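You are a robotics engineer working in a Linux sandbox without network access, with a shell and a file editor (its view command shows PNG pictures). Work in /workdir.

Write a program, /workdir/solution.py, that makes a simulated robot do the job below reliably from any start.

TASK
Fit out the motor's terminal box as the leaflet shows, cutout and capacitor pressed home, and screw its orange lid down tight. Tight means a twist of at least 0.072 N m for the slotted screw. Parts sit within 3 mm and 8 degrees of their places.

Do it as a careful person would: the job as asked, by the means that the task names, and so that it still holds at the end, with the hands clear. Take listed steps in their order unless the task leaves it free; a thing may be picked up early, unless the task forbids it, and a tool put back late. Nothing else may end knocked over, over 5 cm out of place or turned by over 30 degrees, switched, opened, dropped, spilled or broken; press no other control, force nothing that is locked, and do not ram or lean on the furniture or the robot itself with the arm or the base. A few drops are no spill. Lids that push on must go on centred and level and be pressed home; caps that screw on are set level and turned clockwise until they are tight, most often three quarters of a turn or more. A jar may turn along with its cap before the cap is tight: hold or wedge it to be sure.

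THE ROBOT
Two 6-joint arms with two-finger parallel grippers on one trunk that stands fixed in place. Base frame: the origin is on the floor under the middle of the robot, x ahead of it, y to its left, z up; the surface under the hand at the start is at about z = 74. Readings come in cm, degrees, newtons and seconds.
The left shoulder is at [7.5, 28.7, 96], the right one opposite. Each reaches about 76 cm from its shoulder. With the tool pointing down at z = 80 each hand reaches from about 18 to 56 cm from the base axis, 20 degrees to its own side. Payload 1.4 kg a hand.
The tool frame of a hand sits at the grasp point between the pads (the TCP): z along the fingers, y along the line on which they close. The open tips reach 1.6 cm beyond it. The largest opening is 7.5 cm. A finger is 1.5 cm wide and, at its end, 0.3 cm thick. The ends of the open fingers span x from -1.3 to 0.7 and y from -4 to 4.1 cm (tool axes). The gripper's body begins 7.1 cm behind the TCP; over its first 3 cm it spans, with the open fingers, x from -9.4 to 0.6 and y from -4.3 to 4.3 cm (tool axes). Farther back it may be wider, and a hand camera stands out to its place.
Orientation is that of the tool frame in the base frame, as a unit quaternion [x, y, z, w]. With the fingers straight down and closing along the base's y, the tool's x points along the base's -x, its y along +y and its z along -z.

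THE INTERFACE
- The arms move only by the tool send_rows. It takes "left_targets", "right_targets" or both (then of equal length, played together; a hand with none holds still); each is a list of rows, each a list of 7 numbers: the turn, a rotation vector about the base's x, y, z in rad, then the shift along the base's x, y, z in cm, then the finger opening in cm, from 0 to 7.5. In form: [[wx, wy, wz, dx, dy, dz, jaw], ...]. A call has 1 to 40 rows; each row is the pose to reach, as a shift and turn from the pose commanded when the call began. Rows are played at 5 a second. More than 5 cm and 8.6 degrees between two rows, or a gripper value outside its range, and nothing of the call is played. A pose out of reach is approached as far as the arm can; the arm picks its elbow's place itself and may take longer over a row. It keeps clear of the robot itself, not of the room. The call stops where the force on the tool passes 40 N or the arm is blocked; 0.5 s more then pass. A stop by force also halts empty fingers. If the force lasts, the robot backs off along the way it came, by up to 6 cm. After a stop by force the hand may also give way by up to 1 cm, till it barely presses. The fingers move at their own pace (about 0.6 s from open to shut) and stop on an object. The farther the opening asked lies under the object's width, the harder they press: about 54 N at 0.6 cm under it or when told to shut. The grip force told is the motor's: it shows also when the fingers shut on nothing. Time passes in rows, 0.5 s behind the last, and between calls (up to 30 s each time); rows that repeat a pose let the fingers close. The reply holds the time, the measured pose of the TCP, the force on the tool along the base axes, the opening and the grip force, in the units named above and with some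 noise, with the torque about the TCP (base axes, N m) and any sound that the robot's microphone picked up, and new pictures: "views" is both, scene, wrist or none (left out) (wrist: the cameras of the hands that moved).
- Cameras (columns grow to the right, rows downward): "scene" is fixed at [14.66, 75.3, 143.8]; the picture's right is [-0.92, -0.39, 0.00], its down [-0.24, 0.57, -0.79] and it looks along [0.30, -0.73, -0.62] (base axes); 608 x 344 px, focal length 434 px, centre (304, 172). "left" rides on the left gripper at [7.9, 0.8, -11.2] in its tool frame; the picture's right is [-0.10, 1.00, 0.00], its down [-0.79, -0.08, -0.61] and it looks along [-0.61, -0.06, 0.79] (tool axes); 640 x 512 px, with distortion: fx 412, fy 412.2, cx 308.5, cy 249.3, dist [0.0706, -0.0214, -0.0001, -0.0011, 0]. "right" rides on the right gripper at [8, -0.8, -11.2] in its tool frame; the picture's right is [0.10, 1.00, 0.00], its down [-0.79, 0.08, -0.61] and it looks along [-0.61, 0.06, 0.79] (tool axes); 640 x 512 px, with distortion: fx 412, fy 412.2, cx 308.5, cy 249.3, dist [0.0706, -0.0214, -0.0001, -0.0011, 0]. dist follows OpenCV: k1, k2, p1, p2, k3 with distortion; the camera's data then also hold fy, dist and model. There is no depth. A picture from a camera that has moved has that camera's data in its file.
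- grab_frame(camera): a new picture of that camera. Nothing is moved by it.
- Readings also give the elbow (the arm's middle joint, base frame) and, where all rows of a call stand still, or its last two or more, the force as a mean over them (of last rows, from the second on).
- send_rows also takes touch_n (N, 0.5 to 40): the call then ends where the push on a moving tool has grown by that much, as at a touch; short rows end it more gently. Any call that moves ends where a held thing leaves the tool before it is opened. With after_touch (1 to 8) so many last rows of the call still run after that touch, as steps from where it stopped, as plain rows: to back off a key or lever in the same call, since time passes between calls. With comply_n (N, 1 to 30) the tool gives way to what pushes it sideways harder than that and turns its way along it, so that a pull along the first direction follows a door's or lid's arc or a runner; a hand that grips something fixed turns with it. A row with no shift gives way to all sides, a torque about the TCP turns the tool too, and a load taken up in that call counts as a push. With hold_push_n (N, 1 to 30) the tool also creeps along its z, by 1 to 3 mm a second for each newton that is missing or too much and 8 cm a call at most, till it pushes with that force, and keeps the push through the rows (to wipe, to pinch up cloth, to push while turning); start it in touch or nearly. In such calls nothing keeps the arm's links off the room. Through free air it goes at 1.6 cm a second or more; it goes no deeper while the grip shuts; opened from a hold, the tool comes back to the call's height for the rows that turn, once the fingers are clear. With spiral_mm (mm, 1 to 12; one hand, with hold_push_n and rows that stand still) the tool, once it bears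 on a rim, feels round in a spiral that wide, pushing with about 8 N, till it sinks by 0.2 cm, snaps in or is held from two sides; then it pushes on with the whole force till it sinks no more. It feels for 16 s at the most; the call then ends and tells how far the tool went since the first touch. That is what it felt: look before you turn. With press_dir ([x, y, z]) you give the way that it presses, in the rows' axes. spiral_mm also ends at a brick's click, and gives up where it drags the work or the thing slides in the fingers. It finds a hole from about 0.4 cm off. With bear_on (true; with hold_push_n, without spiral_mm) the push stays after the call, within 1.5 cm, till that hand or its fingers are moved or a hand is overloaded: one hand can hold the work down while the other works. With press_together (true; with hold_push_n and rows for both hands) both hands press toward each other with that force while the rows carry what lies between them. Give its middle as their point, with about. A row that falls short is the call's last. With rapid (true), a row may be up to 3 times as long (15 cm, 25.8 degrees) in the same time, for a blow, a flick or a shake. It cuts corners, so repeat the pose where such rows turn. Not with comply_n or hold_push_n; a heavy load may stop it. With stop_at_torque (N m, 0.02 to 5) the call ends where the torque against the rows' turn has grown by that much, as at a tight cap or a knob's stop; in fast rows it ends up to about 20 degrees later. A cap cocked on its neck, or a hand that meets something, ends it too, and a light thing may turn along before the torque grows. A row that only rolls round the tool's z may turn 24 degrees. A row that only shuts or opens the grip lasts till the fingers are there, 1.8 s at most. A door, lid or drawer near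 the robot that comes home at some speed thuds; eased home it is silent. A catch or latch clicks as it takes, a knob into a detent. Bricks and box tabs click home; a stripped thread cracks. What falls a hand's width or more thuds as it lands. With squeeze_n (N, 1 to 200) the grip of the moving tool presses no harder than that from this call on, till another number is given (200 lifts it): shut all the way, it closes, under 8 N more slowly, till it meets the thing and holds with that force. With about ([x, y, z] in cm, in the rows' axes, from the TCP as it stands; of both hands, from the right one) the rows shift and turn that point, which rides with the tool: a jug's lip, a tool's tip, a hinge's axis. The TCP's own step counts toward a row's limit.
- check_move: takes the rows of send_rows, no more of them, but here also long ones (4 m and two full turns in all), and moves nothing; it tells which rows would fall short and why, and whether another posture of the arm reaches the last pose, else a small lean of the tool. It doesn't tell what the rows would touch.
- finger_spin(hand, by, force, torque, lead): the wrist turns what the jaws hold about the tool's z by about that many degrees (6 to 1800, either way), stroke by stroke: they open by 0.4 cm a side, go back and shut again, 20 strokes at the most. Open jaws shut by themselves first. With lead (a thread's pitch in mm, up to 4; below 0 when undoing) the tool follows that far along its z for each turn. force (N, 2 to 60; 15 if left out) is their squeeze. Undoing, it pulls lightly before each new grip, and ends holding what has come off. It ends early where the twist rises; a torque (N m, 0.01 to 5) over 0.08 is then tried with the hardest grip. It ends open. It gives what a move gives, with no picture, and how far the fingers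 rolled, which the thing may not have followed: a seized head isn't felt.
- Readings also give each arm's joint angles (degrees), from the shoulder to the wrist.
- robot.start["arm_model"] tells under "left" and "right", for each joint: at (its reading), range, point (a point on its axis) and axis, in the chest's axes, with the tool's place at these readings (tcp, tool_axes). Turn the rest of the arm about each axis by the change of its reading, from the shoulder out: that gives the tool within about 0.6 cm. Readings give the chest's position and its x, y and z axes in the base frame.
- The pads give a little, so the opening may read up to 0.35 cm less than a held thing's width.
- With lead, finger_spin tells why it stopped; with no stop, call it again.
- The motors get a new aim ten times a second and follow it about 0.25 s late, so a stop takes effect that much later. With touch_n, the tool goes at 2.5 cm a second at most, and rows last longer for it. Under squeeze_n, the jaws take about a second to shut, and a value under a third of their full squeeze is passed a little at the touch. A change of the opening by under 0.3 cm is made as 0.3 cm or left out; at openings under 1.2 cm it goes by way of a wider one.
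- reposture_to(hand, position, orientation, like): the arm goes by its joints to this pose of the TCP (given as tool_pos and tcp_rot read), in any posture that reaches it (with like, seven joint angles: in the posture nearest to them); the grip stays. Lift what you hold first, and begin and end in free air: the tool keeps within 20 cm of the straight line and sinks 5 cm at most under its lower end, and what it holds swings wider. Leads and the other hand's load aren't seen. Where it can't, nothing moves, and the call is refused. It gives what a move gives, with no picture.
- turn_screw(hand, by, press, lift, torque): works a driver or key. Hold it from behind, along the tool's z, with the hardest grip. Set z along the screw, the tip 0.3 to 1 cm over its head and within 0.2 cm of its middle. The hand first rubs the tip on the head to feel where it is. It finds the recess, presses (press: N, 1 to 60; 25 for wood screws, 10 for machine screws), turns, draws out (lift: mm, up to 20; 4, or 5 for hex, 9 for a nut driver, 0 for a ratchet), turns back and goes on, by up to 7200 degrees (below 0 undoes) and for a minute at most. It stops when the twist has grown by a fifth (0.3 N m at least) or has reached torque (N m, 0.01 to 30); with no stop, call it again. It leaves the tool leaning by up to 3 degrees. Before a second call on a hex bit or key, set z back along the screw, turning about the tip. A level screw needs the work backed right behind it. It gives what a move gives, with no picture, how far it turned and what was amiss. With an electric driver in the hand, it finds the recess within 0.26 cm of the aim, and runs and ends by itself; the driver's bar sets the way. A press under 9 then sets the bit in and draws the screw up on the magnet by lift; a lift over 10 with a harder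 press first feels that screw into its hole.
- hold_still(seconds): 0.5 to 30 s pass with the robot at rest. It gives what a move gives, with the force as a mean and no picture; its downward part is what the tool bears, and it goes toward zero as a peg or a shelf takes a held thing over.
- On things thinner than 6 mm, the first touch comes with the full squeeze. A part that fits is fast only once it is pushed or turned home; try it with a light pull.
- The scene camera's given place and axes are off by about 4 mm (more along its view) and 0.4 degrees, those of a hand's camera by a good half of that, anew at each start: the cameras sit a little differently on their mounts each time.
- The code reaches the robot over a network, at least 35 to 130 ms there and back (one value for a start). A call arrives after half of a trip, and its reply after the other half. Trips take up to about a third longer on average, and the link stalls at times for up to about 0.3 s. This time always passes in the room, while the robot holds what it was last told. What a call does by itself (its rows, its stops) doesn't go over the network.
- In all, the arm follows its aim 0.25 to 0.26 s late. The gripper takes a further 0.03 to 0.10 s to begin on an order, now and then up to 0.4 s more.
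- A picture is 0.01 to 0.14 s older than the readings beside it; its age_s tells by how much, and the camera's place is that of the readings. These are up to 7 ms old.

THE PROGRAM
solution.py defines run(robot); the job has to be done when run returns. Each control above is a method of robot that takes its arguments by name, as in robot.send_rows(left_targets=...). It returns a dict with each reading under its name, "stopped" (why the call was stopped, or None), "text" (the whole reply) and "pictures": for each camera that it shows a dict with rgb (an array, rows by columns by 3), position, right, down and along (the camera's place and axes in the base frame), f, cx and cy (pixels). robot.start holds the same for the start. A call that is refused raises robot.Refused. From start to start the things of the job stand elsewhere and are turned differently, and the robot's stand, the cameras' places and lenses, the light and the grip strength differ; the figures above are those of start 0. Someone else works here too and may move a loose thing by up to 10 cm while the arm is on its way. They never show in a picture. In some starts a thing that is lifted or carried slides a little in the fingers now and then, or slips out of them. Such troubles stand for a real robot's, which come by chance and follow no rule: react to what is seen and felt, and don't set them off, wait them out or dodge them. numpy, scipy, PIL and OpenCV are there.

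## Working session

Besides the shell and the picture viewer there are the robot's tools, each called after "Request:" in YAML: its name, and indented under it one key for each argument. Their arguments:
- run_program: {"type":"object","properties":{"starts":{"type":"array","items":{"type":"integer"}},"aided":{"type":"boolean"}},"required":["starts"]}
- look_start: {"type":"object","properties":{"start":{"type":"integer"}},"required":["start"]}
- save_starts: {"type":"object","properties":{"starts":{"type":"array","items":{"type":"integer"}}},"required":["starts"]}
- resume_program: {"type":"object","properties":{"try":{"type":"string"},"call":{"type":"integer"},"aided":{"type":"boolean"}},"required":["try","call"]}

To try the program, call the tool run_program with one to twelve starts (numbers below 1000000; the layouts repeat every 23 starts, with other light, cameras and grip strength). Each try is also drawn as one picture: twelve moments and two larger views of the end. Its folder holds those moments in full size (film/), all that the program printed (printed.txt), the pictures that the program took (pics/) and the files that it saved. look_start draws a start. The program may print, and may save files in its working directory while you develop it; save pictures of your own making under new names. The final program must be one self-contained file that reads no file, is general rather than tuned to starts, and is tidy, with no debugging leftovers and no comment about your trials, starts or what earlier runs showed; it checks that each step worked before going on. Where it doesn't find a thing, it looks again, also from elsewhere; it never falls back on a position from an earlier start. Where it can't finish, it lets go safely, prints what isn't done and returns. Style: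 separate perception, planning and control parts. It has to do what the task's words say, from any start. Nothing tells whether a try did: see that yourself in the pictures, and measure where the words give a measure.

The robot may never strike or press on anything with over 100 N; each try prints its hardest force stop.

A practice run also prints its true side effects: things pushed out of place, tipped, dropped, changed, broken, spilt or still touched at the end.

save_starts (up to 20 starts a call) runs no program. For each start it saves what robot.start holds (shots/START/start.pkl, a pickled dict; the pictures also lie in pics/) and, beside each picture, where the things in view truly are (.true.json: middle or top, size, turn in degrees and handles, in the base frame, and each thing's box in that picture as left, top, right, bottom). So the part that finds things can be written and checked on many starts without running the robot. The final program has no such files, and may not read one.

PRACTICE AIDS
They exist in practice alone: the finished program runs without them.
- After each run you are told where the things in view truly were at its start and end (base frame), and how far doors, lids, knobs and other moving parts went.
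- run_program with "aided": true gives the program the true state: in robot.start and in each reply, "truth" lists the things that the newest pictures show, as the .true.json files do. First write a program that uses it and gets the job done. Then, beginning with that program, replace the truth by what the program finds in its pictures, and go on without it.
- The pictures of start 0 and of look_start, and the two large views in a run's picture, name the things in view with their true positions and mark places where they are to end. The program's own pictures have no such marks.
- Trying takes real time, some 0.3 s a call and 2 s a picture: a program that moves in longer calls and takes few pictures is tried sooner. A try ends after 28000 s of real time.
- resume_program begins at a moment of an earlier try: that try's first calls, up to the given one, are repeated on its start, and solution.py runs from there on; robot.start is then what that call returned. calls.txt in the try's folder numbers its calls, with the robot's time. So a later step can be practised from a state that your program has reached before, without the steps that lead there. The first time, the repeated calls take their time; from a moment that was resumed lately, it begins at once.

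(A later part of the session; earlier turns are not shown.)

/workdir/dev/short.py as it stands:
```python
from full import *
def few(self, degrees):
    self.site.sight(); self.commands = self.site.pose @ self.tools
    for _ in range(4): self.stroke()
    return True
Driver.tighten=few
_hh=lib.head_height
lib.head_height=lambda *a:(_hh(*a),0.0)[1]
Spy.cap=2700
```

```bash
cd /workdir && ls && wc -l src/* && cat solution.py && cat tools/build.py && cat tools/mode.sh && cat tools/lg.sh
```

```text
dev
pics
runs
shots
solution.py
src
start0
tmp
tools
     8 src/00_header.txt
   192 src/10_geometry.py
   198 src/20_shapes.py
   101 src/25_parts.py
   228 src/30_vision.py
   122 src/35_finding.py
   414 src/37_bench.py
   593 src/40_planning.py
   164 src/50_control.py
   246 src/60_job.py
   510 src/70_fitting.py
   199 src/80_steps.py
  2975 total
import sys; sys.path.insert(0,'/workdir/dev')
from short import run
import glob,sys
src=open('/workdir/src/00_header.txt').read()+''.join(open(f).read() for f in sorted(glob.glob('/workdir/src/*.py')))
open(sys.argv[1] if len(sys.argv)>1 else '/workdir/solution.py','w').write(src)
print(len(src.splitlines()),'lines')
#!/bin/bash
printf "import sys; sys.path.insert(0,'/workdir/dev')\nfrom $1 import run\n" > /workdir/solution.py
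#!/bin/bash
# usage: lg.sh run from to
awk -v a=$2 -v b=$3 '{ if (match($0,/^ *\[?[0-9]+ (t=|hold|aim)/)) { s=substr($0,RSTART,RLENGTH); gsub(/[^0-9]/,"",s); n=s+0 } if (n>=a && n<=b) print }' /workdir/runs/$1/log.txt | sed 's/  */ /g' | cut -c1-${W:-170}
```

```bash
cd /workdir && cat src/80_steps.py
```

```text
class Job(Fitter):
    """The leaflet's steps, each tried till it is seen to have worked."""

    def __init__(self, robot):
        super().__init__(robot)
        self.holes = [frame(pos=hole + LID_PLATE * Z) for hole in HOLES]

    def persist(self, step, tries=10):
        """Does a step, and starts it over after any trouble that may be mended."""
        for attempt in range(tries):
            try:
                if attempt:
                    self.recover()
                return step()
            except Trouble as trouble:
                if isinstance(trouble, Missing) or attempt == tries - 1:
                    raise
                print(f"Trying again: {trouble}.")
            finally:
                if self.clutter:
                    self.clutter.slack = 0.0

    def look_over(self):
        self.persist(self.survey, 3)
        self.map_bench(list(PARTS) + [SCREW] * (len(self.holes) - 1))

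    def bring(self, part, seats):
        """Fetches a part, if need be by way of other places on the bench, and sets it into one of the seats."""
        goals = self.goals(part, seats)
        for _ in range(6):
            thing = self.locate(part)
            move = self.next_move(thing, goals)
            self.pick(thing, move)
            station = self.target(move, goals)
            if station and move.final:
                self.insert(station)
                return
            self.put_down(station)
        raise Trouble(f"the {part.name} does not get any nearer to its place")

    def sightings_of(self, place, distance, count=3, near=None, **wishes):
        """Pictures of a place in the box's frame from several sides, each with the site fitted to it. If a hand
        is near a site, its picture comes first."""
        views = []
        if near:
            with contextlib.suppress(Trouble):
                yield near.sight(), near
        for _ in range(count):
            views.append(self.look_at(apply(self.box, [place])[0], distance, views, **wishes))
            site = Site(self, self.hands[views[-1].hand])
            with contextlib.suppress(Trouble):
                yield site.fit_to(views[-1]), site

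    def seated(self, part, site, seat):
        """How far a part is from its seat, or None if it isn't there. Pictures that show it near its seat have to
        outnumber those that show it well away."""
        votes, tolerance = 0, {CAPACITOR: (0.3, 0.8, 0.45), SCREW: (0.45, 0.45, 0.6)}.get(part, (0.3, 0.3, 0.45))
        for view, site in self.sightings_of(seat[:3, 3], 18, 4, site):
            pose = find_seated(view, part, site.pose @ seat, site.screens())
            if pose is not None:
                offset = (inverse(site.pose) @ pose - seat)[:3, 3]
                miss = np.linalg.norm(offset / tolerance)
                votes += int(miss < 1) - int(miss > 1.5)
                if votes > 0:
                    return offset
        return None

    def install(self, part, seats):
        """Sets a part into one of the seats, unless it has dropped into one in a try that went wrong. Returns
        the seat, how far the part is from it, and whether it has snapped."""
        for fresh in (False, True):
            if fresh:
                self.bring(part, seats)
            if self.aimed:
                site, seat = self.aimed[0], self.aimed[1] @ shift(z=SCREW_STANDS * (part is SCREW))
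                snapped, offset = site.hand.snapped and fresh, self.seated(part, site if fresh else None, seat)
                self.aimed = None
                if offset is not None:
                    self.placed.append((part, seat))
                    return seat, offset, snapped
        self.lost.append(self.box[:3, 3])
        raise Trouble(f"the {part.name} is not in its place")

    def fit(self, part):
        seat, offset, snapped = self.persist(functools.partial(self.install, part, part.seats))
        off_centre = itertools.chain([abs(offset[1]) > 0.15], itertools.repeat(True))

        def press():
            if part is CAPACITOR and next(off_centre):
                self.centre_capacitor(seat)
            if not self.press_home(part, seat):
                raise Trouble(f"the {part.name} has not snapped home")

        if SEATINGS[part].snaps and not snapped:
            self.persist(press, 4)

    def lid_offset(self):
        """The lid's pose in the box's frame, seen from the side; None if no picture shows it on the box."""
        views = []
        for _ in range(4):
            views.append(self.look_at(self.box[:3, 3] - Z, 22, views, self.box[:3, 0], 72, apply(self.box, WALLS.points)))
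            offset = lid_on_box(views[-1], self.box)
            if offset is not None:
                return offset
        return None

    def cover(self):
        """Puts the lid on, and lifts and sets it again till its holes are over the box's."""
        aim = np.eye(4)
        for count in range(6):
            self.bring(LID, [aim @ seat for seat in LID.seats])
            self.aimed = None
            self.placed.append((LID, np.eye(4)))
            offset = self.lid_offset()
            if offset is not None and abs(offset[1, 3]) < LID_PLAY + 0.02 * count and offset[2, 3] < LID_LIP / 2:
                self.lid_slip = offset[1, 3]
                self.holes = [shift(y=-self.lid_slip) @ hole for hole in self.holes]
                return
            self.placed.pop()
            self.loose.append(Thing(LID, 0, self.box))
            self.loose[-1].pose = self.box @ (np.eye(4) if offset is None else offset)
            aim = aim if offset is None or abs(offset[1, 3]) > 0.25 else shift(y=-0.7 * offset[1, 3]) @ aim
        raise Trouble("the lid does not sit squarely on the box")

    def screw_in(self, hole):
        """The entry of the screw that stands in a hole, among the placed parts; or None."""
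        return next((p for p in self.placed if p[0] is SCREW and np.allclose(hole[:2, 3], p[1][:2, 3])), None)

    def start_screw(self):
        free = [hole for hole in self.holes if not self.screw_in(hole)]
        self.install(SCREW, [hole @ turn for hole in free for turn in SCREW.seats])

    def screw_height(self, hole):
        """How high a screw's head stands over the lid, seen from the side; None if no picture shows it."""
        for view, site in self.sightings_of(hole[:3, 3], 15, along=self.box[:3, 1], steepest=65):
            height = head_height(view, site.pose @ hole, site.screens())
            if height is not None:
                return height
        return None

    def tighten(self, hole):
        screw = self.screw_in(hole)
        if screw is None:
            raise Missing("there is no screw in this hole")
        others = [entry for entry in self.placed if entry is not screw]
        self.placed = others
        try:
            plan = plan_strokes([self.space(hand) for hand in self.usable], (self.box @ hole)[:3, 3])
            if plan is None:
                raise Missing("the screw cannot be reached for turning")
            hand = self.hands[plan[0]]
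            hand.jaw = STROKE_OPENING
            self.travel(hand, hand.arm.solve(shift(z=STROKE_LIFT + 1) @ plan[1][0]))
            tight = Driver(Site(self, hand), inverse(self.box) @ plan[1]).tighten(1.4 * SCREW_TURN)
            hand.reach(shift(z=1.5) @ hand.pose)
            height = self.screw_height(hole)
        finally:
            self.placed = others + [screw]
        if not tight or height is None or height > SCREW_SEATED + 0.15:
            raise Trouble("a screw is not yet tight on the lid")
        self.placed = others + [(SCREW, hole @ shift(z=SCREW_SEATED))]

    def steps(self):
        """Each step's name, the step, and whether the later ones depend on it."""
        yield "look over the bench", self.look_over, True
        for part in FITTINGS:
            yield f"fit the {part.name}", functools.partial(self.fit, part), True
        yield "put the lid on", functools.partial(self.persist, self.cover), True
        for number in range(len(self.holes)):
            yield f"set screw {number + 1}", functools.partial(self.persist, self.start_screw), False
        for number in (0, 3, 1, 2):
            turn = functools.partial(self.tighten, self.holes[number])
            yield f"tighten the screw in hole {number + 1}", functools.partial(self.persist, turn, 4), False

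    def withdraw(self):
        """Sets down what a hand still holds and takes both arms away from the work."""
        for step in (self.recover, *(functools.partial(self.park, hand) for hand in self.hands.values())):
            try:
                self.persist(step, 3)
            except Trouble as trouble:
                print(f"While withdrawing: {trouble}.")


def run(robot):
    job, undone, blocked = Job(robot), [], False
    for name, step, needed in job.steps():
        try:
            if not blocked:
                step()
                continue
        except Trouble as trouble:
            print(f"Could not {name}: {trouble}.")
            job.withdraw()
            blocked = needed or job.load is not None
        undone.append(name)
    job.withdraw()
    print("Not done: " + "; ".join(undone) + "." if undone else "The box is fitted out and its lid is screwed down.")
```

```bash
cd /workdir && cat dev/full.py dev/short.py dev/lib.py; ls dev; ls runs | tail -30; df -h /workdir | tail -1
```

```text
import builtins, io
LOG=open('log.txt','w',buffering=1); say=builtins.print
def logprint(*a,**k):
    k.pop('file',None); k.pop('flush',None); say(*a,file=LOG,**k)
from tracer import *
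import tracer, harness
for m in (lib,tracer,harness): m.print=logprint
print=logprint
def stamp(): return f'[{S.spy.n} t={S.spy.t:.0f}]'
def near(part,p):
    t=sorted(S.spy.true(KEY[part]),key=lambda t:np.linalg.norm(np.array(t['centre'][:2])-p[:2]))
    return t and (np.round(t[0]['centre'],1).tolist(),t[0]['tilt'],t[0]['yaw'])
after(Hand,'dip',lambda r,h,p,hi,lo:None)
def on_plan(mv,c,th,goals):
    if mv is None: return print(stamp(),'PLAN none',th.part.name,th.pose[:2,3])
    T=th.pose@mv.tool
    print(stamp(),'PLAN',th.part.name,th.pose[:2,3],'rest',th.rest,f'score {th.score:.2f}',mv.hand,'final' if mv.final else f'stop {mv.target.pose[:2,3]}',f'lean {lean(T)} cost {mv.cost:.1f}',f'ASKEW tilt {np.degrees(np.arcsin(T[2,1])):.0f} yaw {wrap(heading(T[:3,1])-heading((th.pose@inverse(mv.grip))[:3,1])):.0f} o {mv.opening:.1f}' if mv.askew else '','true',near(th.part,th.pose[:3,3]))
after(Fitter,'plan',on_plan)
def on_tips(r,v,t):
    print('  tips',None if r is None else apply(inverse(v.tool),[r[:3,3]])[0])
    save_overlay(f'{S.spy.n}_tips',v,[(t.part.shape,t.pose if r is None else r)],t.pose[:3,3],160,3)
after(lib,'find_at_fingertips',on_tips)
after(Fitter,'target',lambda r,c,mv,g:print('  grip change',tw(c.load.grip@inverse(mv.grip))[:3].round(),(c.load.grip-mv.grip)[:3,3],'goal' if r else 'NO GOAL'))
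after(Fitter,'centre_capacitor',lambda r,c,s:print(stamp(),'centred'))
after(Fitter,'put_down',lambda r,c,s=None:print(stamp(),'put down',c.loose[-1].pose[:2,3]))
after(Fitter,'press_home',lambda r,c,p,s:print(stamp(),'pressed',r))
after(Workcell,'inspect',lambda r,c,t:r or print(stamp(),'LOST',t.part.name,t.pose[:2,3],near(t.part,t.pose[:3,3])))
after(Workcell,'take_stock',lambda r,c,g,w:print(stamp(),'stock',[(t.part.name[-5:],t.pose[:2,3].round().tolist()) for t in r]))
after(Covering,'set_on',lambda r,A,t:print('  on',tw(inverse(A.site.pose@A.seat)@A.hand.pose@A.load.grip)))
after(Covering,'offset',lambda r,A:print('  lid off',r))
def on_seated(r,v,part,pose,screens):
    print(stamp(),'seated',None if r is None else tw(inverse(pose)@r),truth(part))
    save_overlay(f'{S.spy.n}_seated',v,[(part.shape,pose if r is None else r)],pose[:3,3],200,2)
after(lib,'find_seated',on_seated)
def on_side(r,v,lid):
    print(stamp(),'lid_on_box',None if r is None else tw(r),truth(LID)); save_overlay(f'{S.spy.n}_side',v,[(LID.shape,lid)]+([(WALLS,lid@inverse(r))] if r is not None else []))
after(lib,'lid_on_box',on_side)
def on_head(r,v,hole,scr):
    print(stamp(),'head',r,truth(SCREW)); save_overlay(f'{S.spy.n}_head',v,[(HEAD,hole@shift(z=r or 0))],hole[:3,3],120,3)
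after(lib,'head_height',on_head)
after(Driver,'take_hold',lambda r,d:print(f' {S.spy.n} hold',d.miss(),d.hand.opening,f'{d.site.fit.share:.2f}',end=''))
after(Driver,'stroke',lambda r,d:print(' ->',r,[(t[2],int(t[4])) for t in truth(SCREW)]))
after(lib,'plan_strokes',lambda r,*a:print(stamp(),'STROKES',r and (r[0],5*len(r[1]),lean(r[1][0]))))
after(Hand,'look',lambda v,h:setattr(v,'call',S.spy.n))
REC=open('records.pkl','wb')
def record(name):
    f=getattr(lib,name)
    def g(*a):
        b=io.BytesIO(); Light(b).dump((a,S.spy.truth)); pickle.dump((name,S.spy.n,b.getvalue()),REC); REC.flush()
        return f(*a)
    setattr(lib,name,g)
for _n in ('find_at_fingertips','lid_on_box','find_seated','head_height','find_again','fit_held'): record(_n)
TROUBLES=[]
_init=Trouble.__init__
def tinit(s,*a):
    _init(s,*a); print(stamp(),'TROUBLE',*a); TROUBLES.append(f'{S.spy.n}:{str(a[0])[:44]}')
    if hasattr(S,'view'): cv2.imwrite(f'{S.spy.n}_trouble.jpg',S.view.rgb[...,::-1])
Trouble.__init__=tinit
def checkpoint(c,spy,name):
    c.truth=[t for t in [*getattr(c,'truth',[]),*spy.all.values()] if name=='survey' or 'motor' in t['name']]
    if name!='survey': c.views=list(c.lenses().values()); c.sightings={}
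    dump(c,spy,name)
def run(robot,stop=99):
    try:
        spy,c=revive(robot); out=[]; t0=time.process_time()
        for k,(name,step,needed) in enumerate(c.steps()):
            if k<c.done or k>=stop: continue
            print(stamp(),'=====',name)
            try: step(); out.append(f'{k}:{spy.t:.0f}')
            except Trouble as e:
                out.append(f'FAIL {name}: {e}'); c.withdraw()
                if needed: break
            c.done=k+1; checkpoint(c,spy,'survey' if k==0 else f's{k}')
        c.withdraw()
    except Exception: say(traceback.format_exc(limit=-3))
    say(' '.join(out),f'cpu {time.process_time()-t0:.0f}'); say(len(TROUBLES),TROUBLES[:8]); spy.save()
from full import *
def few(self, degrees):
    self.site.sight(); self.commands = self.site.pose @ self.tools
    for _ in range(4): self.stroke()
    return True
Driver.tighten=few
_hh=lib.head_height
lib.head_height=lambda *a:(_hh(*a),0.0)[1]
Spy.cap=2700
import glob,sys
sys.path[:0]=['/workdir/tools','/workdir/dev']
for _f in sorted(glob.glob('/workdir/src/*.py')): exec(compile(open(_f).read(),_f,'exec'))
np.set_printoptions(precision=2,suppress=True,linewidth=170)
def overlay(view,items,sc=2,crop=None,gamma=1):
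    im=cv2.resize((255*(view.rgb[...,::-1]/255.)**gamma).astype(np.uint8),None,fx=sc,fy=sc,interpolation=cv2.INTER_CUBIC)
    for k,(shape,pose) in enumerate(items):
        s=silhouette(view,shape,pose); eye=(inverse(pose)@view.pose)[:3,3]
        if len(shape.edges): s=np.vstack([s,shape.edges[~shape.hides(shape.edges[:,:3],eye)]])
        for u in (view.project(s[:,:3],pose)+.5)*sc-.5:
            if np.abs(u).max()<1e4: cv2.circle(im,tuple(int(v) for v in (u*16).round()),10,[(0,255,0),(255,255,0),(255,0,255)][k%3],-1,cv2.LINE_AA,4)
    if crop is not None:
        u,v,w,h=crop; u=int(np.clip(u-w//2,0,view.size[0]-w)); v=int(np.clip(v-h//2,0,view.size[1]-h))
        im=im[int(v*sc):int((v+h)*sc),int(u*sc):int((u+w)*sc)]
    return im
__pycache__
akin.py
bias.py
boxba.py
boxobs.py
caldbg.py
calls.py
chain.py
cmdtrack.py
edge.py
errfit.py
errfit2.py
ex.py
exp1.py
exp10.py
exp11.py
exp12.py
exp13.py
exp14.py
exp15.py
exp16.py
exp17.py
exp18.py
exp19.py
exp2.py
exp20.py
exp21.py
exp22.py
exp23.py
exp24.py
exp25.py
exp26.py
exp27.py
exp3.py
exp4.py
exp5.py
exp6.py
exp7.py
exp8.py
exp9.py
findtest.py
fingerfit.py
fitbox.py
fric.py
full.py
hard.py
hard2.py
harness.py
heldset.py
kin.py
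leaf.py
leaf2.py
lib.py
lidba.py
measure.py
mounts.py
partba.py
pics.py
plantest.py
plat.py
refresh.py
run1.py
s6.py
sag.py
sag2.py
sag3.py
scr1.py
scr2.py
scr3.py
scr4.py
scr5.py
scr6.py
scr7.py
short.py
showmap.py
spyshow.py
sv.py
t1.py
t10.py
t11.py
t12.py
t2.py
t3.py
t4.py
t5.py
t6.py
t7.py
t8.py
t9.py
tracer.py
vis0.py
why.py
why2.py
065_start48
065_start49
065_start50
065_start51
065_start53
065_start55
066_start40
066_start46
066_start48
066_start50
066_start52
066_start56
066_start58
066_start59
066_start61
066_start62
066_start64
066_start65
067_start48
067_start54
067_start56
067_start57
067_start59
067_start60
067_start61
067_start63
067_start64
067_start65
067_start66
067_start67
/dev/vda        252G   20G   62G  24% /
```

```bash
cd /workdir && cat src/70_fitting.py
```

```text
class Load:
    """A part in a hand: its grip is its pose in the tool's frame."""

    def __init__(self, hand, part, grip, width):
        self.hand, self.part, self.grip, self.width = hand, part, grip, width

    def felt(self):
        return -0.36 < self.hand.opening - self.width < 0.25

    def like(self, grip):
        return angle_between(self.grip, grip) < 5 and np.linalg.norm((self.grip - grip)[:3, 3]) < 0.3

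    def easiest(self, stations, space, nearer=0.0):
        """The station at which the part is best let go as it is held now, with the fingers allowed nearer to things."""
        eased = [Station(s.pose, s.spare, s.rise, s.touch - nearer, s.steepest) for s in stations]
        return easiest_stop(eased, space, self.grip, self.width)

    def check(self, view, screens=(), least=2.0):
        """Makes sure that the part is still held; returns whether it has moved by more than least pixels."""
        fit = fit_held(view, self.part, self.grip, screens)
        if not self.felt() or fit.share < 0.45:
            raise Trouble(f"the {self.part.name} is not in the fingers as it should be")
        before = view.tool @ self.grip
        ends = np.array([self.part.low, self.part.high])
        moved = np.abs(view.project(ends, fit.pose) - view.project(ends, before)).max() > least
        if moved:
            self.grip = inverse(view.tool) @ fit.pose
        return moved


class Site:
    """The box, or the lid once it is on, as one arm's camera last saw it, with the parts that are in it."""

    def __init__(self, cell, hand):
        self.cell, self.hand, self.pose = cell, hand, cell.box
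        self.shape = closed_box(cell.lid_slip) if any(part is LID for part, _ in cell.placed) else BOX
        self.parts = [(part.shape, seat) for part, seat in cell.placed if self.shape is BOX or part is SCREW]

    def screens(self):
        return [(shape, self.pose @ seat) for shape, seat in self.parts + [(self.shape, np.eye(4))]]

    def sight(self, held=()):
        """Takes a picture and fits the site's pose to it; held lists shapes and their grips."""
        return self.fit_to(self.hand.look(), held)

    def fit_to(self, view, held=(), wide=False):
        screens = self.screens()[:-1] + [(shape, view.tool @ grip) for shape, grip in held]
        level = frame(rz(heading(self.pose[:3, 0])), self.pose[:3, 3])
        known, tilt = (self.pose, 0.7) if self.shape is BOX else (level, 0.25)
        self.fit = track_box(view, self.shape, known, belief((tilt, tilt, 0.7), 0.5), screens, wide)
        if self.fit.share < 0.45 or self.fit.count < 25:
            self.cell.astray = True
            raise Trouble("the box does not look as expected")
        self.pose = self.fit.pose
        if self.fit.share > 0.8 and self.fit.count > 90:
            self.cell.follow_box(self.pose)
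        return view


class Approach:
    """A held part on its way to a seat. Offsets are those of its lowest point, in the site's axes."""

    flicker, spread = 2.0, 1.0

    def __init__(self, load, site, station, space, rng):
        self.load, self.hand, self.site, self.station, self.space, self.rng = load, load.hand, site, station, space, rng
        self.seating, self.doubt, self.first_grip = SEATINGS[load.part], None, load.grip
        self.seat = shift(z=-self.seating.release) @ inverse(site.pose) @ station.pose

    def tool(self, offset):
        return self.site.pose @ shift(*offset) @ self.seat @ inverse(self.load.grip)

    def offset(self):
        foot = [self.load.part.low * Z]
        return (apply(inverse(self.site.pose) @ self.hand.pose @ self.load.grip, foot) - apply(self.seat, foot))[0]

    def sight(self):
        view = self.site.sight([(self.load.part.shape, self.load.grip)])
        if self.load.check(view, self.site.screens(), self.flicker if self.doubt else 2.0) or self.doubt is None:
            sight = unit((view.tool @ self.load.grip - view.pose)[:3, 3]) @ self.site.pose[:3, :3]
            self.doubt = Doubt(sight, self.spread, self.rng)
            if not (self.load.like(self.first_grip) or self.load.easiest([self.station], self.space, 0.3)):
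                raise Trouble(f"the {self.load.part.name} has slid too far in the fingers")

    def first_aim(self):
        return np.zeros(3)

    def is_inside(self, aim):
        return (self.offset() - aim)[2] < self.seating.inside

    def work_in(self, command, height):
        """Pushes straight down on a part that is only part of the way in, and rocks it a little."""
        if height < self.seating.inside:
            return
        for newtons in (3, 6):
            here = self.offset()
            for sway in (0.25 * X, -0.25 * X, 0.25 * Y, -0.25 * Y, 0 * Z):
                self.hand.bear(self.tool(here + sway - 0.3 * Z), (self.site.pose @ self.seat)[:3, 3], newtons, 1)
            if self.offset()[2] < self.seating.inside - 0.25:
                break
        self.sight()

    def find_way_in(self, tries=30):
        """Touches down lightly till the part sinks past the height at which a miss is stopped, correcting the
        command each time by a share of the miss that the camera saw. Returns the command for the seat."""
        seating, entry, doubt = self.seating, max(self.seating.ledges), None
        self.hand.reach(self.tool((0, 0, entry + 0.7)), 0.3)
        self.sight()
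        for count in range(tries):
            if doubt is not self.doubt:
                aim = self.first_aim()
                doubt, command, since = self.doubt, self.tool(aim), count
            command[2, 3] = self.tool(aim)[2, 3]
            self.hand.dip(command, *((entry + 0.7, seating.trial) if count > since else (entry + 1, entry + 0.5)))
            self.sight()
            if (self.offset() - aim)[2] < entry - 0.2 and np.linalg.norm(self.offset()[:2]) < 0.5:
                self.work_in(command, (self.offset() - aim)[2])
            last, miss, inside = aim, self.offset() - aim, self.is_inside(aim)
            aside = np.linalg.norm(miss[:2])
            if inside and aside < 0.5 and abs(miss[1]) < seating.slack * (1 + count / 10):
                return command
            if not inside and count > since and doubt is self.doubt:
                self.doubt.stopped_at(self.offset(), seating.ledges)
                aim, miss = self.doubt.aim(self.rng), miss * min(1.0, 0.5 / aside)
            command[:3, 3] += self.site.pose[:3, :3] @ (aim - last - max(0.4, 1 / (1 + 0.4 * (count - since))) * miss)
        raise Trouble(f"the {self.load.part.name} does not go in")

    def lower(self, command):
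        """Lowers the part that has found its way in, and pushes on it."""
        if self.seating.push:
            heights = np.arange(self.seating.trial, -0.1, -0.3)
            self.hand.follow([self.hand.arm.solve(shift(z=z) @ command) for z in (*heights, -0.1)])
        for newtons in np.arange(3, self.seating.push + 1, 3):
            if not self.hand.snapped:
                self.hand.bear(shift(z=-0.1) @ command, (self.site.pose @ self.seat)[:3, 3], newtons)
        self.hand.ease()

    def go_in(self):
        self.sight()
        self.lower(self.find_way_in())


class HeldTooDeep(Trouble):
    """A screw does not stand out far enough from the fingertips."""


class Threading(Approach):
    """A screw on its way through the lid into the box. The pictures don't tell its height well, so that is felt,
    and it is let go only when it stands in the thread."""

    flicker, spread, groundings = 4.0, 1.7, 0

    def first_aim(self):
        """Touches the lid beside the hole."""
        beside = 0.4 * np.sign(self.seat[:3, 3]) * (1, 1, 0)
        command = self.tool(beside)
        self.hand.dip(command, SHANK_LENGTH + 1, SHANK_LENGTH + 0.5)
        self.sight()
        command[:2, 3] -= self.site.pose[:2, :2] @ (self.offset() - beside)[:2]
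        self.hand.dip(command, SHANK_LENGTH + 0.7, self.seating.trial - 0.1)
        self.sight()
        self.doubt.stopped_at(self.offset(), self.seating.ledges)
        return self.doubt.aim(self.rng)

    def is_inside(self, aim):
        """Whether the screw is surely past the box's rim, or likely so with the fingertips down on the lid."""
        chance = self.doubt.chance_below(self.offset()[2], min(self.seating.ledges) - 0.08)
        grounded = lowest_point(inverse(self.site.pose) @ self.hand.pose, self.hand.opening) < LID_PLATE + 0.1
        self.groundings += grounded and chance <= 0.4
        if self.groundings > 2:
            raise HeldTooDeep("the fingertips meet the lid before the screw is in")
        return chance > (0.4 if grounded else 0.9)

    def work_in(self, command, height):
        self.hand.follow([self.hand.arm.solve(shift(z=z) @ command) for z in (0.4, 0.2, 0.0, 0.0)])
        self.sight()


class Covering(Approach):
    """The lid on its way onto the box. It hides the box, which is therefore sighted from beside it."""

    def lookouts(self):
        """Offsets at which the box is in sight: on both sides of it where the arm can get there."""
        offsets = np.array([(x, 0, self.seating.above) for x in (-5.5, 5.5, -4, 4)])
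        tools = np.array([self.tool(offset) for offset in offsets])
        cost = sum(self.space.work_cost(shift(z=z) @ tools, self.load.width) for z in (0, 1))
        if not np.isfinite(cost).any():
            raise Trouble("the box cannot be seen past the lid")
        return offsets[np.isfinite(cost)][:2]

    def aim_from(self, lookouts):
        poses = []
        for offset in lookouts:
            self.hand.reach(self.tool(offset + Z))
            self.hand.dip(self.tool(offset), 1, 0)
            self.sight()
            poses.append(self.site.pose)
        self.site.pose = poses[0] @ from_twist(twist(inverse(poses[0]) @ poses[-1]) / 2)
        self.hand.reach(self.tool(self.seating.above * Z))

    def hover(self):
        """The command that brings the lid right over the box, as it lies in the fingers after that."""
        for _ in range(4):
            command = self.hand.land(self.tool(0 * Z), 1.7, 0.9)
            if not self.load.check(self.hand.look()):
                return command
        raise Trouble("the lid keeps sliding in the fingers")

    def set_on(self, command):
        """Lowers the lid till its lips are between the walls, and a little to one side if they land on these.
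        Returns whether that worked."""
        asides, aim = itertools.cycle((0.1, -0.1, 0.2, -0.2, 0.0)), 0.0
        for count in range(11):
            self.hand.dip(command, 1.5, self.seating.trial)
            x, y, z = self.offset()
            inside = z < self.seating.inside + 0.006 * count
            if inside and abs(y) < self.seating.slack * (1 + count / 3):
                return True
            if not inside and count % 2 and self.load.check(self.hand.look(), least=4.0):
                break
            aim, gain = x if inside else next(asides) if abs(x - aim) < 0.06 else aim, max(0.7 - 0.1 * count, 0.4)
            command = shift(*self.site.pose[:3, :3] @ (0.7 * (aim - x), -gain * y, 0)) @ command
        self.hand.reach(shift(z=self.seating.above) @ self.hand.pose, 0.3)
        return False

    def go_in(self):
        for _ in range(3):
            self.load.check(self.hand.look())
            self.aim_from(self.lookouts())
            if self.set_on(self.hover()):
                return
        raise Trouble("the lid does not go onto the box")


class Driver:
    """Turns one screw home with the fingertips, stroke by stroke."""

    def __init__(self, site, tools):
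        self.site, self.hand, self.tools = site, site.hand, tools
        self.commands, self.sure, self.press = None, 0, STROKE_PRESS

    def miss(self):
        """How far the fingertips are from where a stroke begins."""
        return (apply(self.hand.pose, [TIP_Z * Z]) - apply(self.site.pose @ self.tools[0], [TIP_Z * Z]))[0]

    def take_hold(self):
        """Comes down around the head and shuts the fingers on it; the camera checks the first landings."""
        hand = self.hand
        for count in range(8):
            hand.dip(self.commands[0], STROKE_LIFT, -self.press)
            if self.sure < 2 or np.linalg.norm(self.miss()[:2]) > 0.15:
                self.site.sight()
                miss = self.miss()
                self.commands[:, :2, 3] -= (0.8 if count == self.sure == 0 else 0.5) * miss[:2]
                self.commands[:, 2, 3] = (self.site.pose @ self.tools)[:, 2, 3]
                self.sure = self.sure + 1 if np.linalg.norm(miss[:2]) < 0.12 else 0
                if np.linalg.norm(miss[:2]) > 0.2:
                    continue
                if miss[2] > 0.25 and self.press < 0.6:
                    self.press += 0.1
            hand.set_jaw(0)
            if 0.6 < hand.opening < 1.1:
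                return
            self.sure = 0
            self.let_go(0)
        raise Trouble("a screw's head cannot be gripped")

    def let_go(self, step):
        """Opens the fingers at a step of the stroke. Shut ones rise first, lest they wedge between head and hood."""
        if self.hand.opening < 0.6:
            self.hand.follow([self.hand.arm.solve(shift(z=STROKE_LIFT) @ self.commands[step])] * 3)
        self.hand.set_jaw(STROKE_OPENING)

    def stroke(self):
        """One turn and the way back; returns the degrees turned and whether the twist ended the turn."""
        hand, tight = self.hand, False
        self.take_hold()
        postures = hand.arm.solve(shift(z=-self.press) @ self.commands)
        try:
            hand.follow([*postures[1:], postures[-1]], stop_at_torque=TIGHT_TORQUE)
        except Stopped as stop:
            tight, self.sure = "torque" in str(stop), min(self.sure, 1)
        reached = int(np.argmin(np.linalg.norm(postures - hand.posture, axis=1)))
        turned, held = 5.0 * reached, hand.opening > 0.6
        self.let_go(reached)
        hand.follow(hand.arm.solve(shift(z=STROKE_LIFT) @ self.commands[[reached, *range(reached, -1, -1)]]))
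        return turned * held, tight and held and turned < 45

    def tighten(self, degrees):
        """Strokes till the twist has stopped two of them in a row; False if these degrees don't lead to that."""
        self.site.sight()
        self.commands, stops = self.site.pose @ self.tools, 0
        while degrees > 0 and stops < 2:
            turned, tight = self.stroke()
            degrees, stops = degrees - max(turned, 30), stops + 1 if tight else 0
        return stops == 2


class Fitter(Workcell):
    """Takes the parts from the bench and puts them into their places."""

    def __init__(self, robot):
        super().__init__(robot)
        self.aimed, self.depths, self.manner = None, collections.defaultdict(float), None

    def grip_deeper(self, by):
        """Changes how far the fingertips go past a screw's head when they come as they did last time."""
        self.depths[self.manner] = np.clip(self.depths[self.manner] + by, -0.3, 0.3)

    def touch_down(self, hand, thing, move):
        """Sets the open fingertips on the bench, which tells how far away that is, and then around a thing: the
        nearer to their lowest corner, the less they have to keep clear of the place that it goes to."""
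        lean = (thing.pose @ move.tool)[2, 0]
        self.manner = hand.name, lean > 0
        grasp = move.tool @ shift(x=lean * (0.25 * (lean > 0) + 0.42 * (not move.final) + 2 * self.depths[self.manner]))
        command = thing.pose @ grasp
        for count in range(7):
            hand.dip(command, 1.5, -0.5 if count else -0.7)
            thing.pose = pose = find_at_fingertips(hand.look(), thing)
            miss = (pose @ grasp - hand.pose)[:2, 3]
            if np.hypot(*miss @ rz(heading(hand.pose[:3, 1]))[:2, :2] * (0.45, 1)) < 0.1 + 0.025 * count:
                return
            command = frame((pose @ grasp)[:3, :3], (*(command[:2, 3] + miss / (1 + 0.3 * count)), (pose @ grasp)[2, 3]))
        raise Trouble(f"the fingers do not get around the {thing.part.name}")

    def pick(self, thing, move):
        hand, part = self.hands[move.hand], thing.part
        hand.jaw = move.opening
        self.travel(hand, hand.arm.solve(shift(z=BENCH_RISE) @ thing.pose @ move.tool))
        pose = find_again(hand.look(), thing)
        if pose is None:
            if thing.on_box():
                self.lose(thing)
            raise Trouble(f"the {part.name} is no longer where it was")
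        thing.pose = pose
        if part is SCREW:
            self.touch_down(hand, thing, move)
        else:
            hand.settle(shift(z=0.8) @ pose @ move.tool, (0.1, 0.1, 0.3), 3)
            hand.reach(pose @ move.tool, 0.3)
        self.load = self.pinch_askew(hand, thing, move) if move.askew else self.grip_squarely(hand, thing, move)
        by_an_edge = part is SCREW and hand.opening < 0.735 and self.depths[self.manner] < 0.2
        if by_an_edge or not self.load.felt():
            if part is SCREW:
                self.grip_deeper(0.12)
            self.let_go(BENCH_RISE, BENCH_SPARE)
            raise Trouble(f"the fingers did not close on the {part.name} as they should")
        self.loose.remove(thing)
        hand.reach(shift(z=BENCH_RISE) @ hand.pose)
        hand.rest()
        if not move.askew:
            self.load.check(hand.look(), least=0.0)

    def grip_squarely(self, hand, thing, move):
        grip = move.grip.copy()
        grip[[0, 2], 3] = (inverse(hand.pose) @ thing.pose)[[0, 2], 3]
        hand.set_jaw(0)
        return Load(hand, thing.part, grip, move.width)

    def pinch_askew(self, hand, thing, move):
        """Shuts the jaws while the tool sinks, so that the lower finger stays down."""
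        posture = hand.arm.solve(shift(z=-move.sink - 0.3 * (thing.part is not LID)) @ hand.pose)
        hand.jaw = (move.opening + move.width) / 2
        hand.send([hand.command + posture - hand.posture], 0.2)
        hand.set_jaw(0)
        return Load(hand, thing.part, move.grip, max(hand.opening, 0.7))

    def let_go(self, rise, spare):
        hand, width = self.load.hand, max(self.load.width, self.load.hand.opening)
        hand.set_jaw(width + spare)
        self.load = None
        hand.reach(shift(z=rise) @ hand.pose, 0.3)
        hand.rest()

    def free_stop(self):
        """The station on the bench at which the held part is set down most easily."""
        load, space = self.load, self.space(self.load.hand)
        stops = bench_stops(load.part, range(min(len(load.part.rests), len(FLAT_RESTS))), space, self.clutter, self.box)
        tight = [Station(stop.pose, 0.5, stop.rise, -0.3) for stop in stops]
        for options in (stops, tight, [any_way_up(stop, load.part, load.grip, load.width) for stop in stops]):
            stop = load.easiest(options, space)
            if stop:
                return stop
        raise Missing(f"there is no room to set the {load.part.name} down")

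    def put_down(self, station=None):
        """Sets the held part down on the bench: at this station if the part lies well in the fingers for that."""
        load, hand = self.load, self.load.hand
        for _ in range(3):
            station, grip = station or self.free_stop(), load.grip
            self.travel(hand, hand.arm.solve(shift(z=station.rise) @ station.pose @ inverse(grip)))
            with contextlib.suppress(Trouble):
                load.check(hand.look())
            if not load.felt():
                raise Trouble(f"the {load.part.name} has slipped out of the fingers")
            if load.like(grip) or load.easiest([station], self.space(hand), 0.4):
                break
            station = None
        else:
            raise Trouble(f"the {load.part.name} keeps sliding in the fingers")
        hand.reach(shift(z=-0.7) @ station.pose @ inverse(load.grip), 0.15)
        hand.ease()
        rest = int(np.argmax([rest[2, :3] @ station.pose[2, :3] for rest in load.part.rests]))
        self.loose.append(Thing(load.part, rest, hand.pose @ load.grip))
        self.aimed = None
        self.let_go(station.rise, station.spare)

    def insert(self, station):
        """Sets the held part into its seat and lets go. The site and the seat that it aims at are kept."""
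        hand, kind = self.load.hand, {LID: Covering, SCREW: Threading}.get(self.load.part, Approach)
        approach = kind(self.load, Site(self, hand), station, self.space(hand), self.rng)
        self.travel(hand, hand.arm.solve(approach.tool(approach.seating.above * Z)))
        hand.snapped, self.aimed = False, (approach.site, approach.seat)
        try:
            approach.go_in()
        except HeldTooDeep:
            self.grip_deeper(-0.15)
            raise
        self.let_go(station.rise, station.spare)

    def poise(self, place, newtons, opening, yaws):
        """Brings the fingertips over a place in the box's frame. Returns the hand, the tool's pose with them at
        the place, and where that is."""
        plan = plan_press([self.space(hand) for hand in self.usable], self.box @ shift(*place), newtons, opening, yaws)
        if plan is None:
            raise Missing("the fingertips cannot get to it")
        hand, tool = self.hands[plan[0]], inverse(self.box) @ plan[1]
        hand.jaw, site = opening, Site(self, hand)
        self.travel(hand, hand.arm.solve(shift(z=3) @ self.box @ tool))
        site.sight()
        hand.settle(shift(z=0.9) @ site.pose @ tool, (0.08, 0.08, 0.2), 3)
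        return hand, site.pose @ tool, apply(site.pose, [place])[0]

    def centre_capacitor(self, seat):
        """Slides the capacitor along its clips by shutting the fingers lightly on its two ends."""
        hand, tool, _ = self.poise(seat[:3, 3] + 0.7 * Z, 0, FULL_OPENING, (0, 180))
        hand.settle(tool, (0.15, 0.06, 0.15), 3)
        hand.set_jaw(2 * CAPACITOR.high[1] - 0.2, 5)
        hand.set_jaw(FULL_OPENING)
        hand.reach(shift(z=3) @ tool, 0.3)

    def press_home(self, part, seat):
        """Presses on a part's top with the fingertips, harder and harder till it is heard to snap."""
        opening, sunk = (1.4, 0.25) if part is CAPACITOR else (0.0, 0.0)
        yaws = [yaw for yaw in range(0, 360, 10) if not opening or abs(wrap(yaw - 90, 180)) <= 30]
        hand, tool, top = self.poise(seat[:3, 3] + (part.high - sunk) * Z, HARDEST_PRESS, opening, yaws)
        hand.snapped = False
        hand.reach(shift(z=-0.25) @ tool, 0.15)
        with contextlib.suppress(Stopped):
            for newtons in np.arange(4, HARDEST_PRESS + 1, 3):
                if not hand.snapped:
                    hand.bear(shift(z=-0.25) @ tool, top, newtons)
        hand.follow([hand.arm.solve(tool)], 0.5)
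        hand.reach(shift(z=3) @ tool, 0.3)
        return hand.snapped

    def goals(self, part, seats):
        """The stations at which a part is let go over these seats."""
        seating, (spare, touch) = SEATINGS[part], {LID: (1.2, 0.1), SCREW: (0.7, 0.0)}.get(part, (0.5, 0.1))
        rise, steepest = seating.above - seating.release, 45 if part is SCREW else 90
        return [Station(self.box @ shift(z=seating.release) @ seat, spare, rise, touch, steepest) for seat in seats]

    def plan(self, thing, goals):
        """The first move that brings a loose part towards one of the goals, or None."""
        part, spaces = thing.part, [self.space(hand, thing) for hand in self.usable]
        stops = functools.partial(bench_stops, part, range(thing.rest % len(FLAT_RESTS) + 1), spaces[0], self.clutter, self.box)
        moves = plan_moves(part, on_bench(part, thing.pose), goals, stops, spaces)
        return moves[0] if moves else plan_fetch(thing, stops(), spaces, self.rng)

    def next_move(self, thing, goals):
        """Plans a move. Where there is none, more looks clear the map, and then its margins are cut."""
        views = []
        for self.clutter.slack in (0.0, 0.0, 0.7, 1.5):
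            move = self.plan(thing, goals)
            if move:
                return move
            views.append(self.look_at(thing.pose[:3, 3], 25, views))
            self.study(views[-1:])
        raise Missing(f"the {thing.part.name} lies where it cannot be gripped")

    def target(self, move, goals):
        """The station that a move can end at, given how the part truly lies in the fingers; or None."""
        if self.load.like(move.grip):
            return move.target
        stations, nearer = (goals, 0.12) if move.final else ([move.target], 0.4)
        return self.load.easiest(stations, self.space(self.load.hand), nearer)

    def recover(self):
        """After trouble: lifts the hand clear and, if it still holds a part, sets that down on the bench."""
        for hand in self.out:
            with contextlib.suppress(Stopped):
                if not self.load and hand.jaw < hand.opening - 0.3:
                    hand.set_jaw(hand.opening + 0.8)
                if hand.opening < hand.jaw - 0.5 and hand.opening < 1.5:
                    hand.set_jaw(0)
                hand.lead = np.zeros(6)
                hand.reach(shift(z=np.clip(RIM_Z + 5 - hand.pose[2, 3], 0, 3)) @ hand.pose, 0.3)
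                hand.rest()
        if self.load and self.load.hand.opening > 0.25:
            self.put_down()
        elif self.load:
            self.lost.append(self.load.hand.pose[:3, 3])
            self.load = None
        views = []
        while self.astray and len(views) < 3:
            views.append(self.look_at(self.box[:3, 3], 26, views, steepest=35))
            with contextlib.suppress(Trouble):
                Site(self, self.hands[views[-1].hand]).fit_to(views[-1], wide=True)
```

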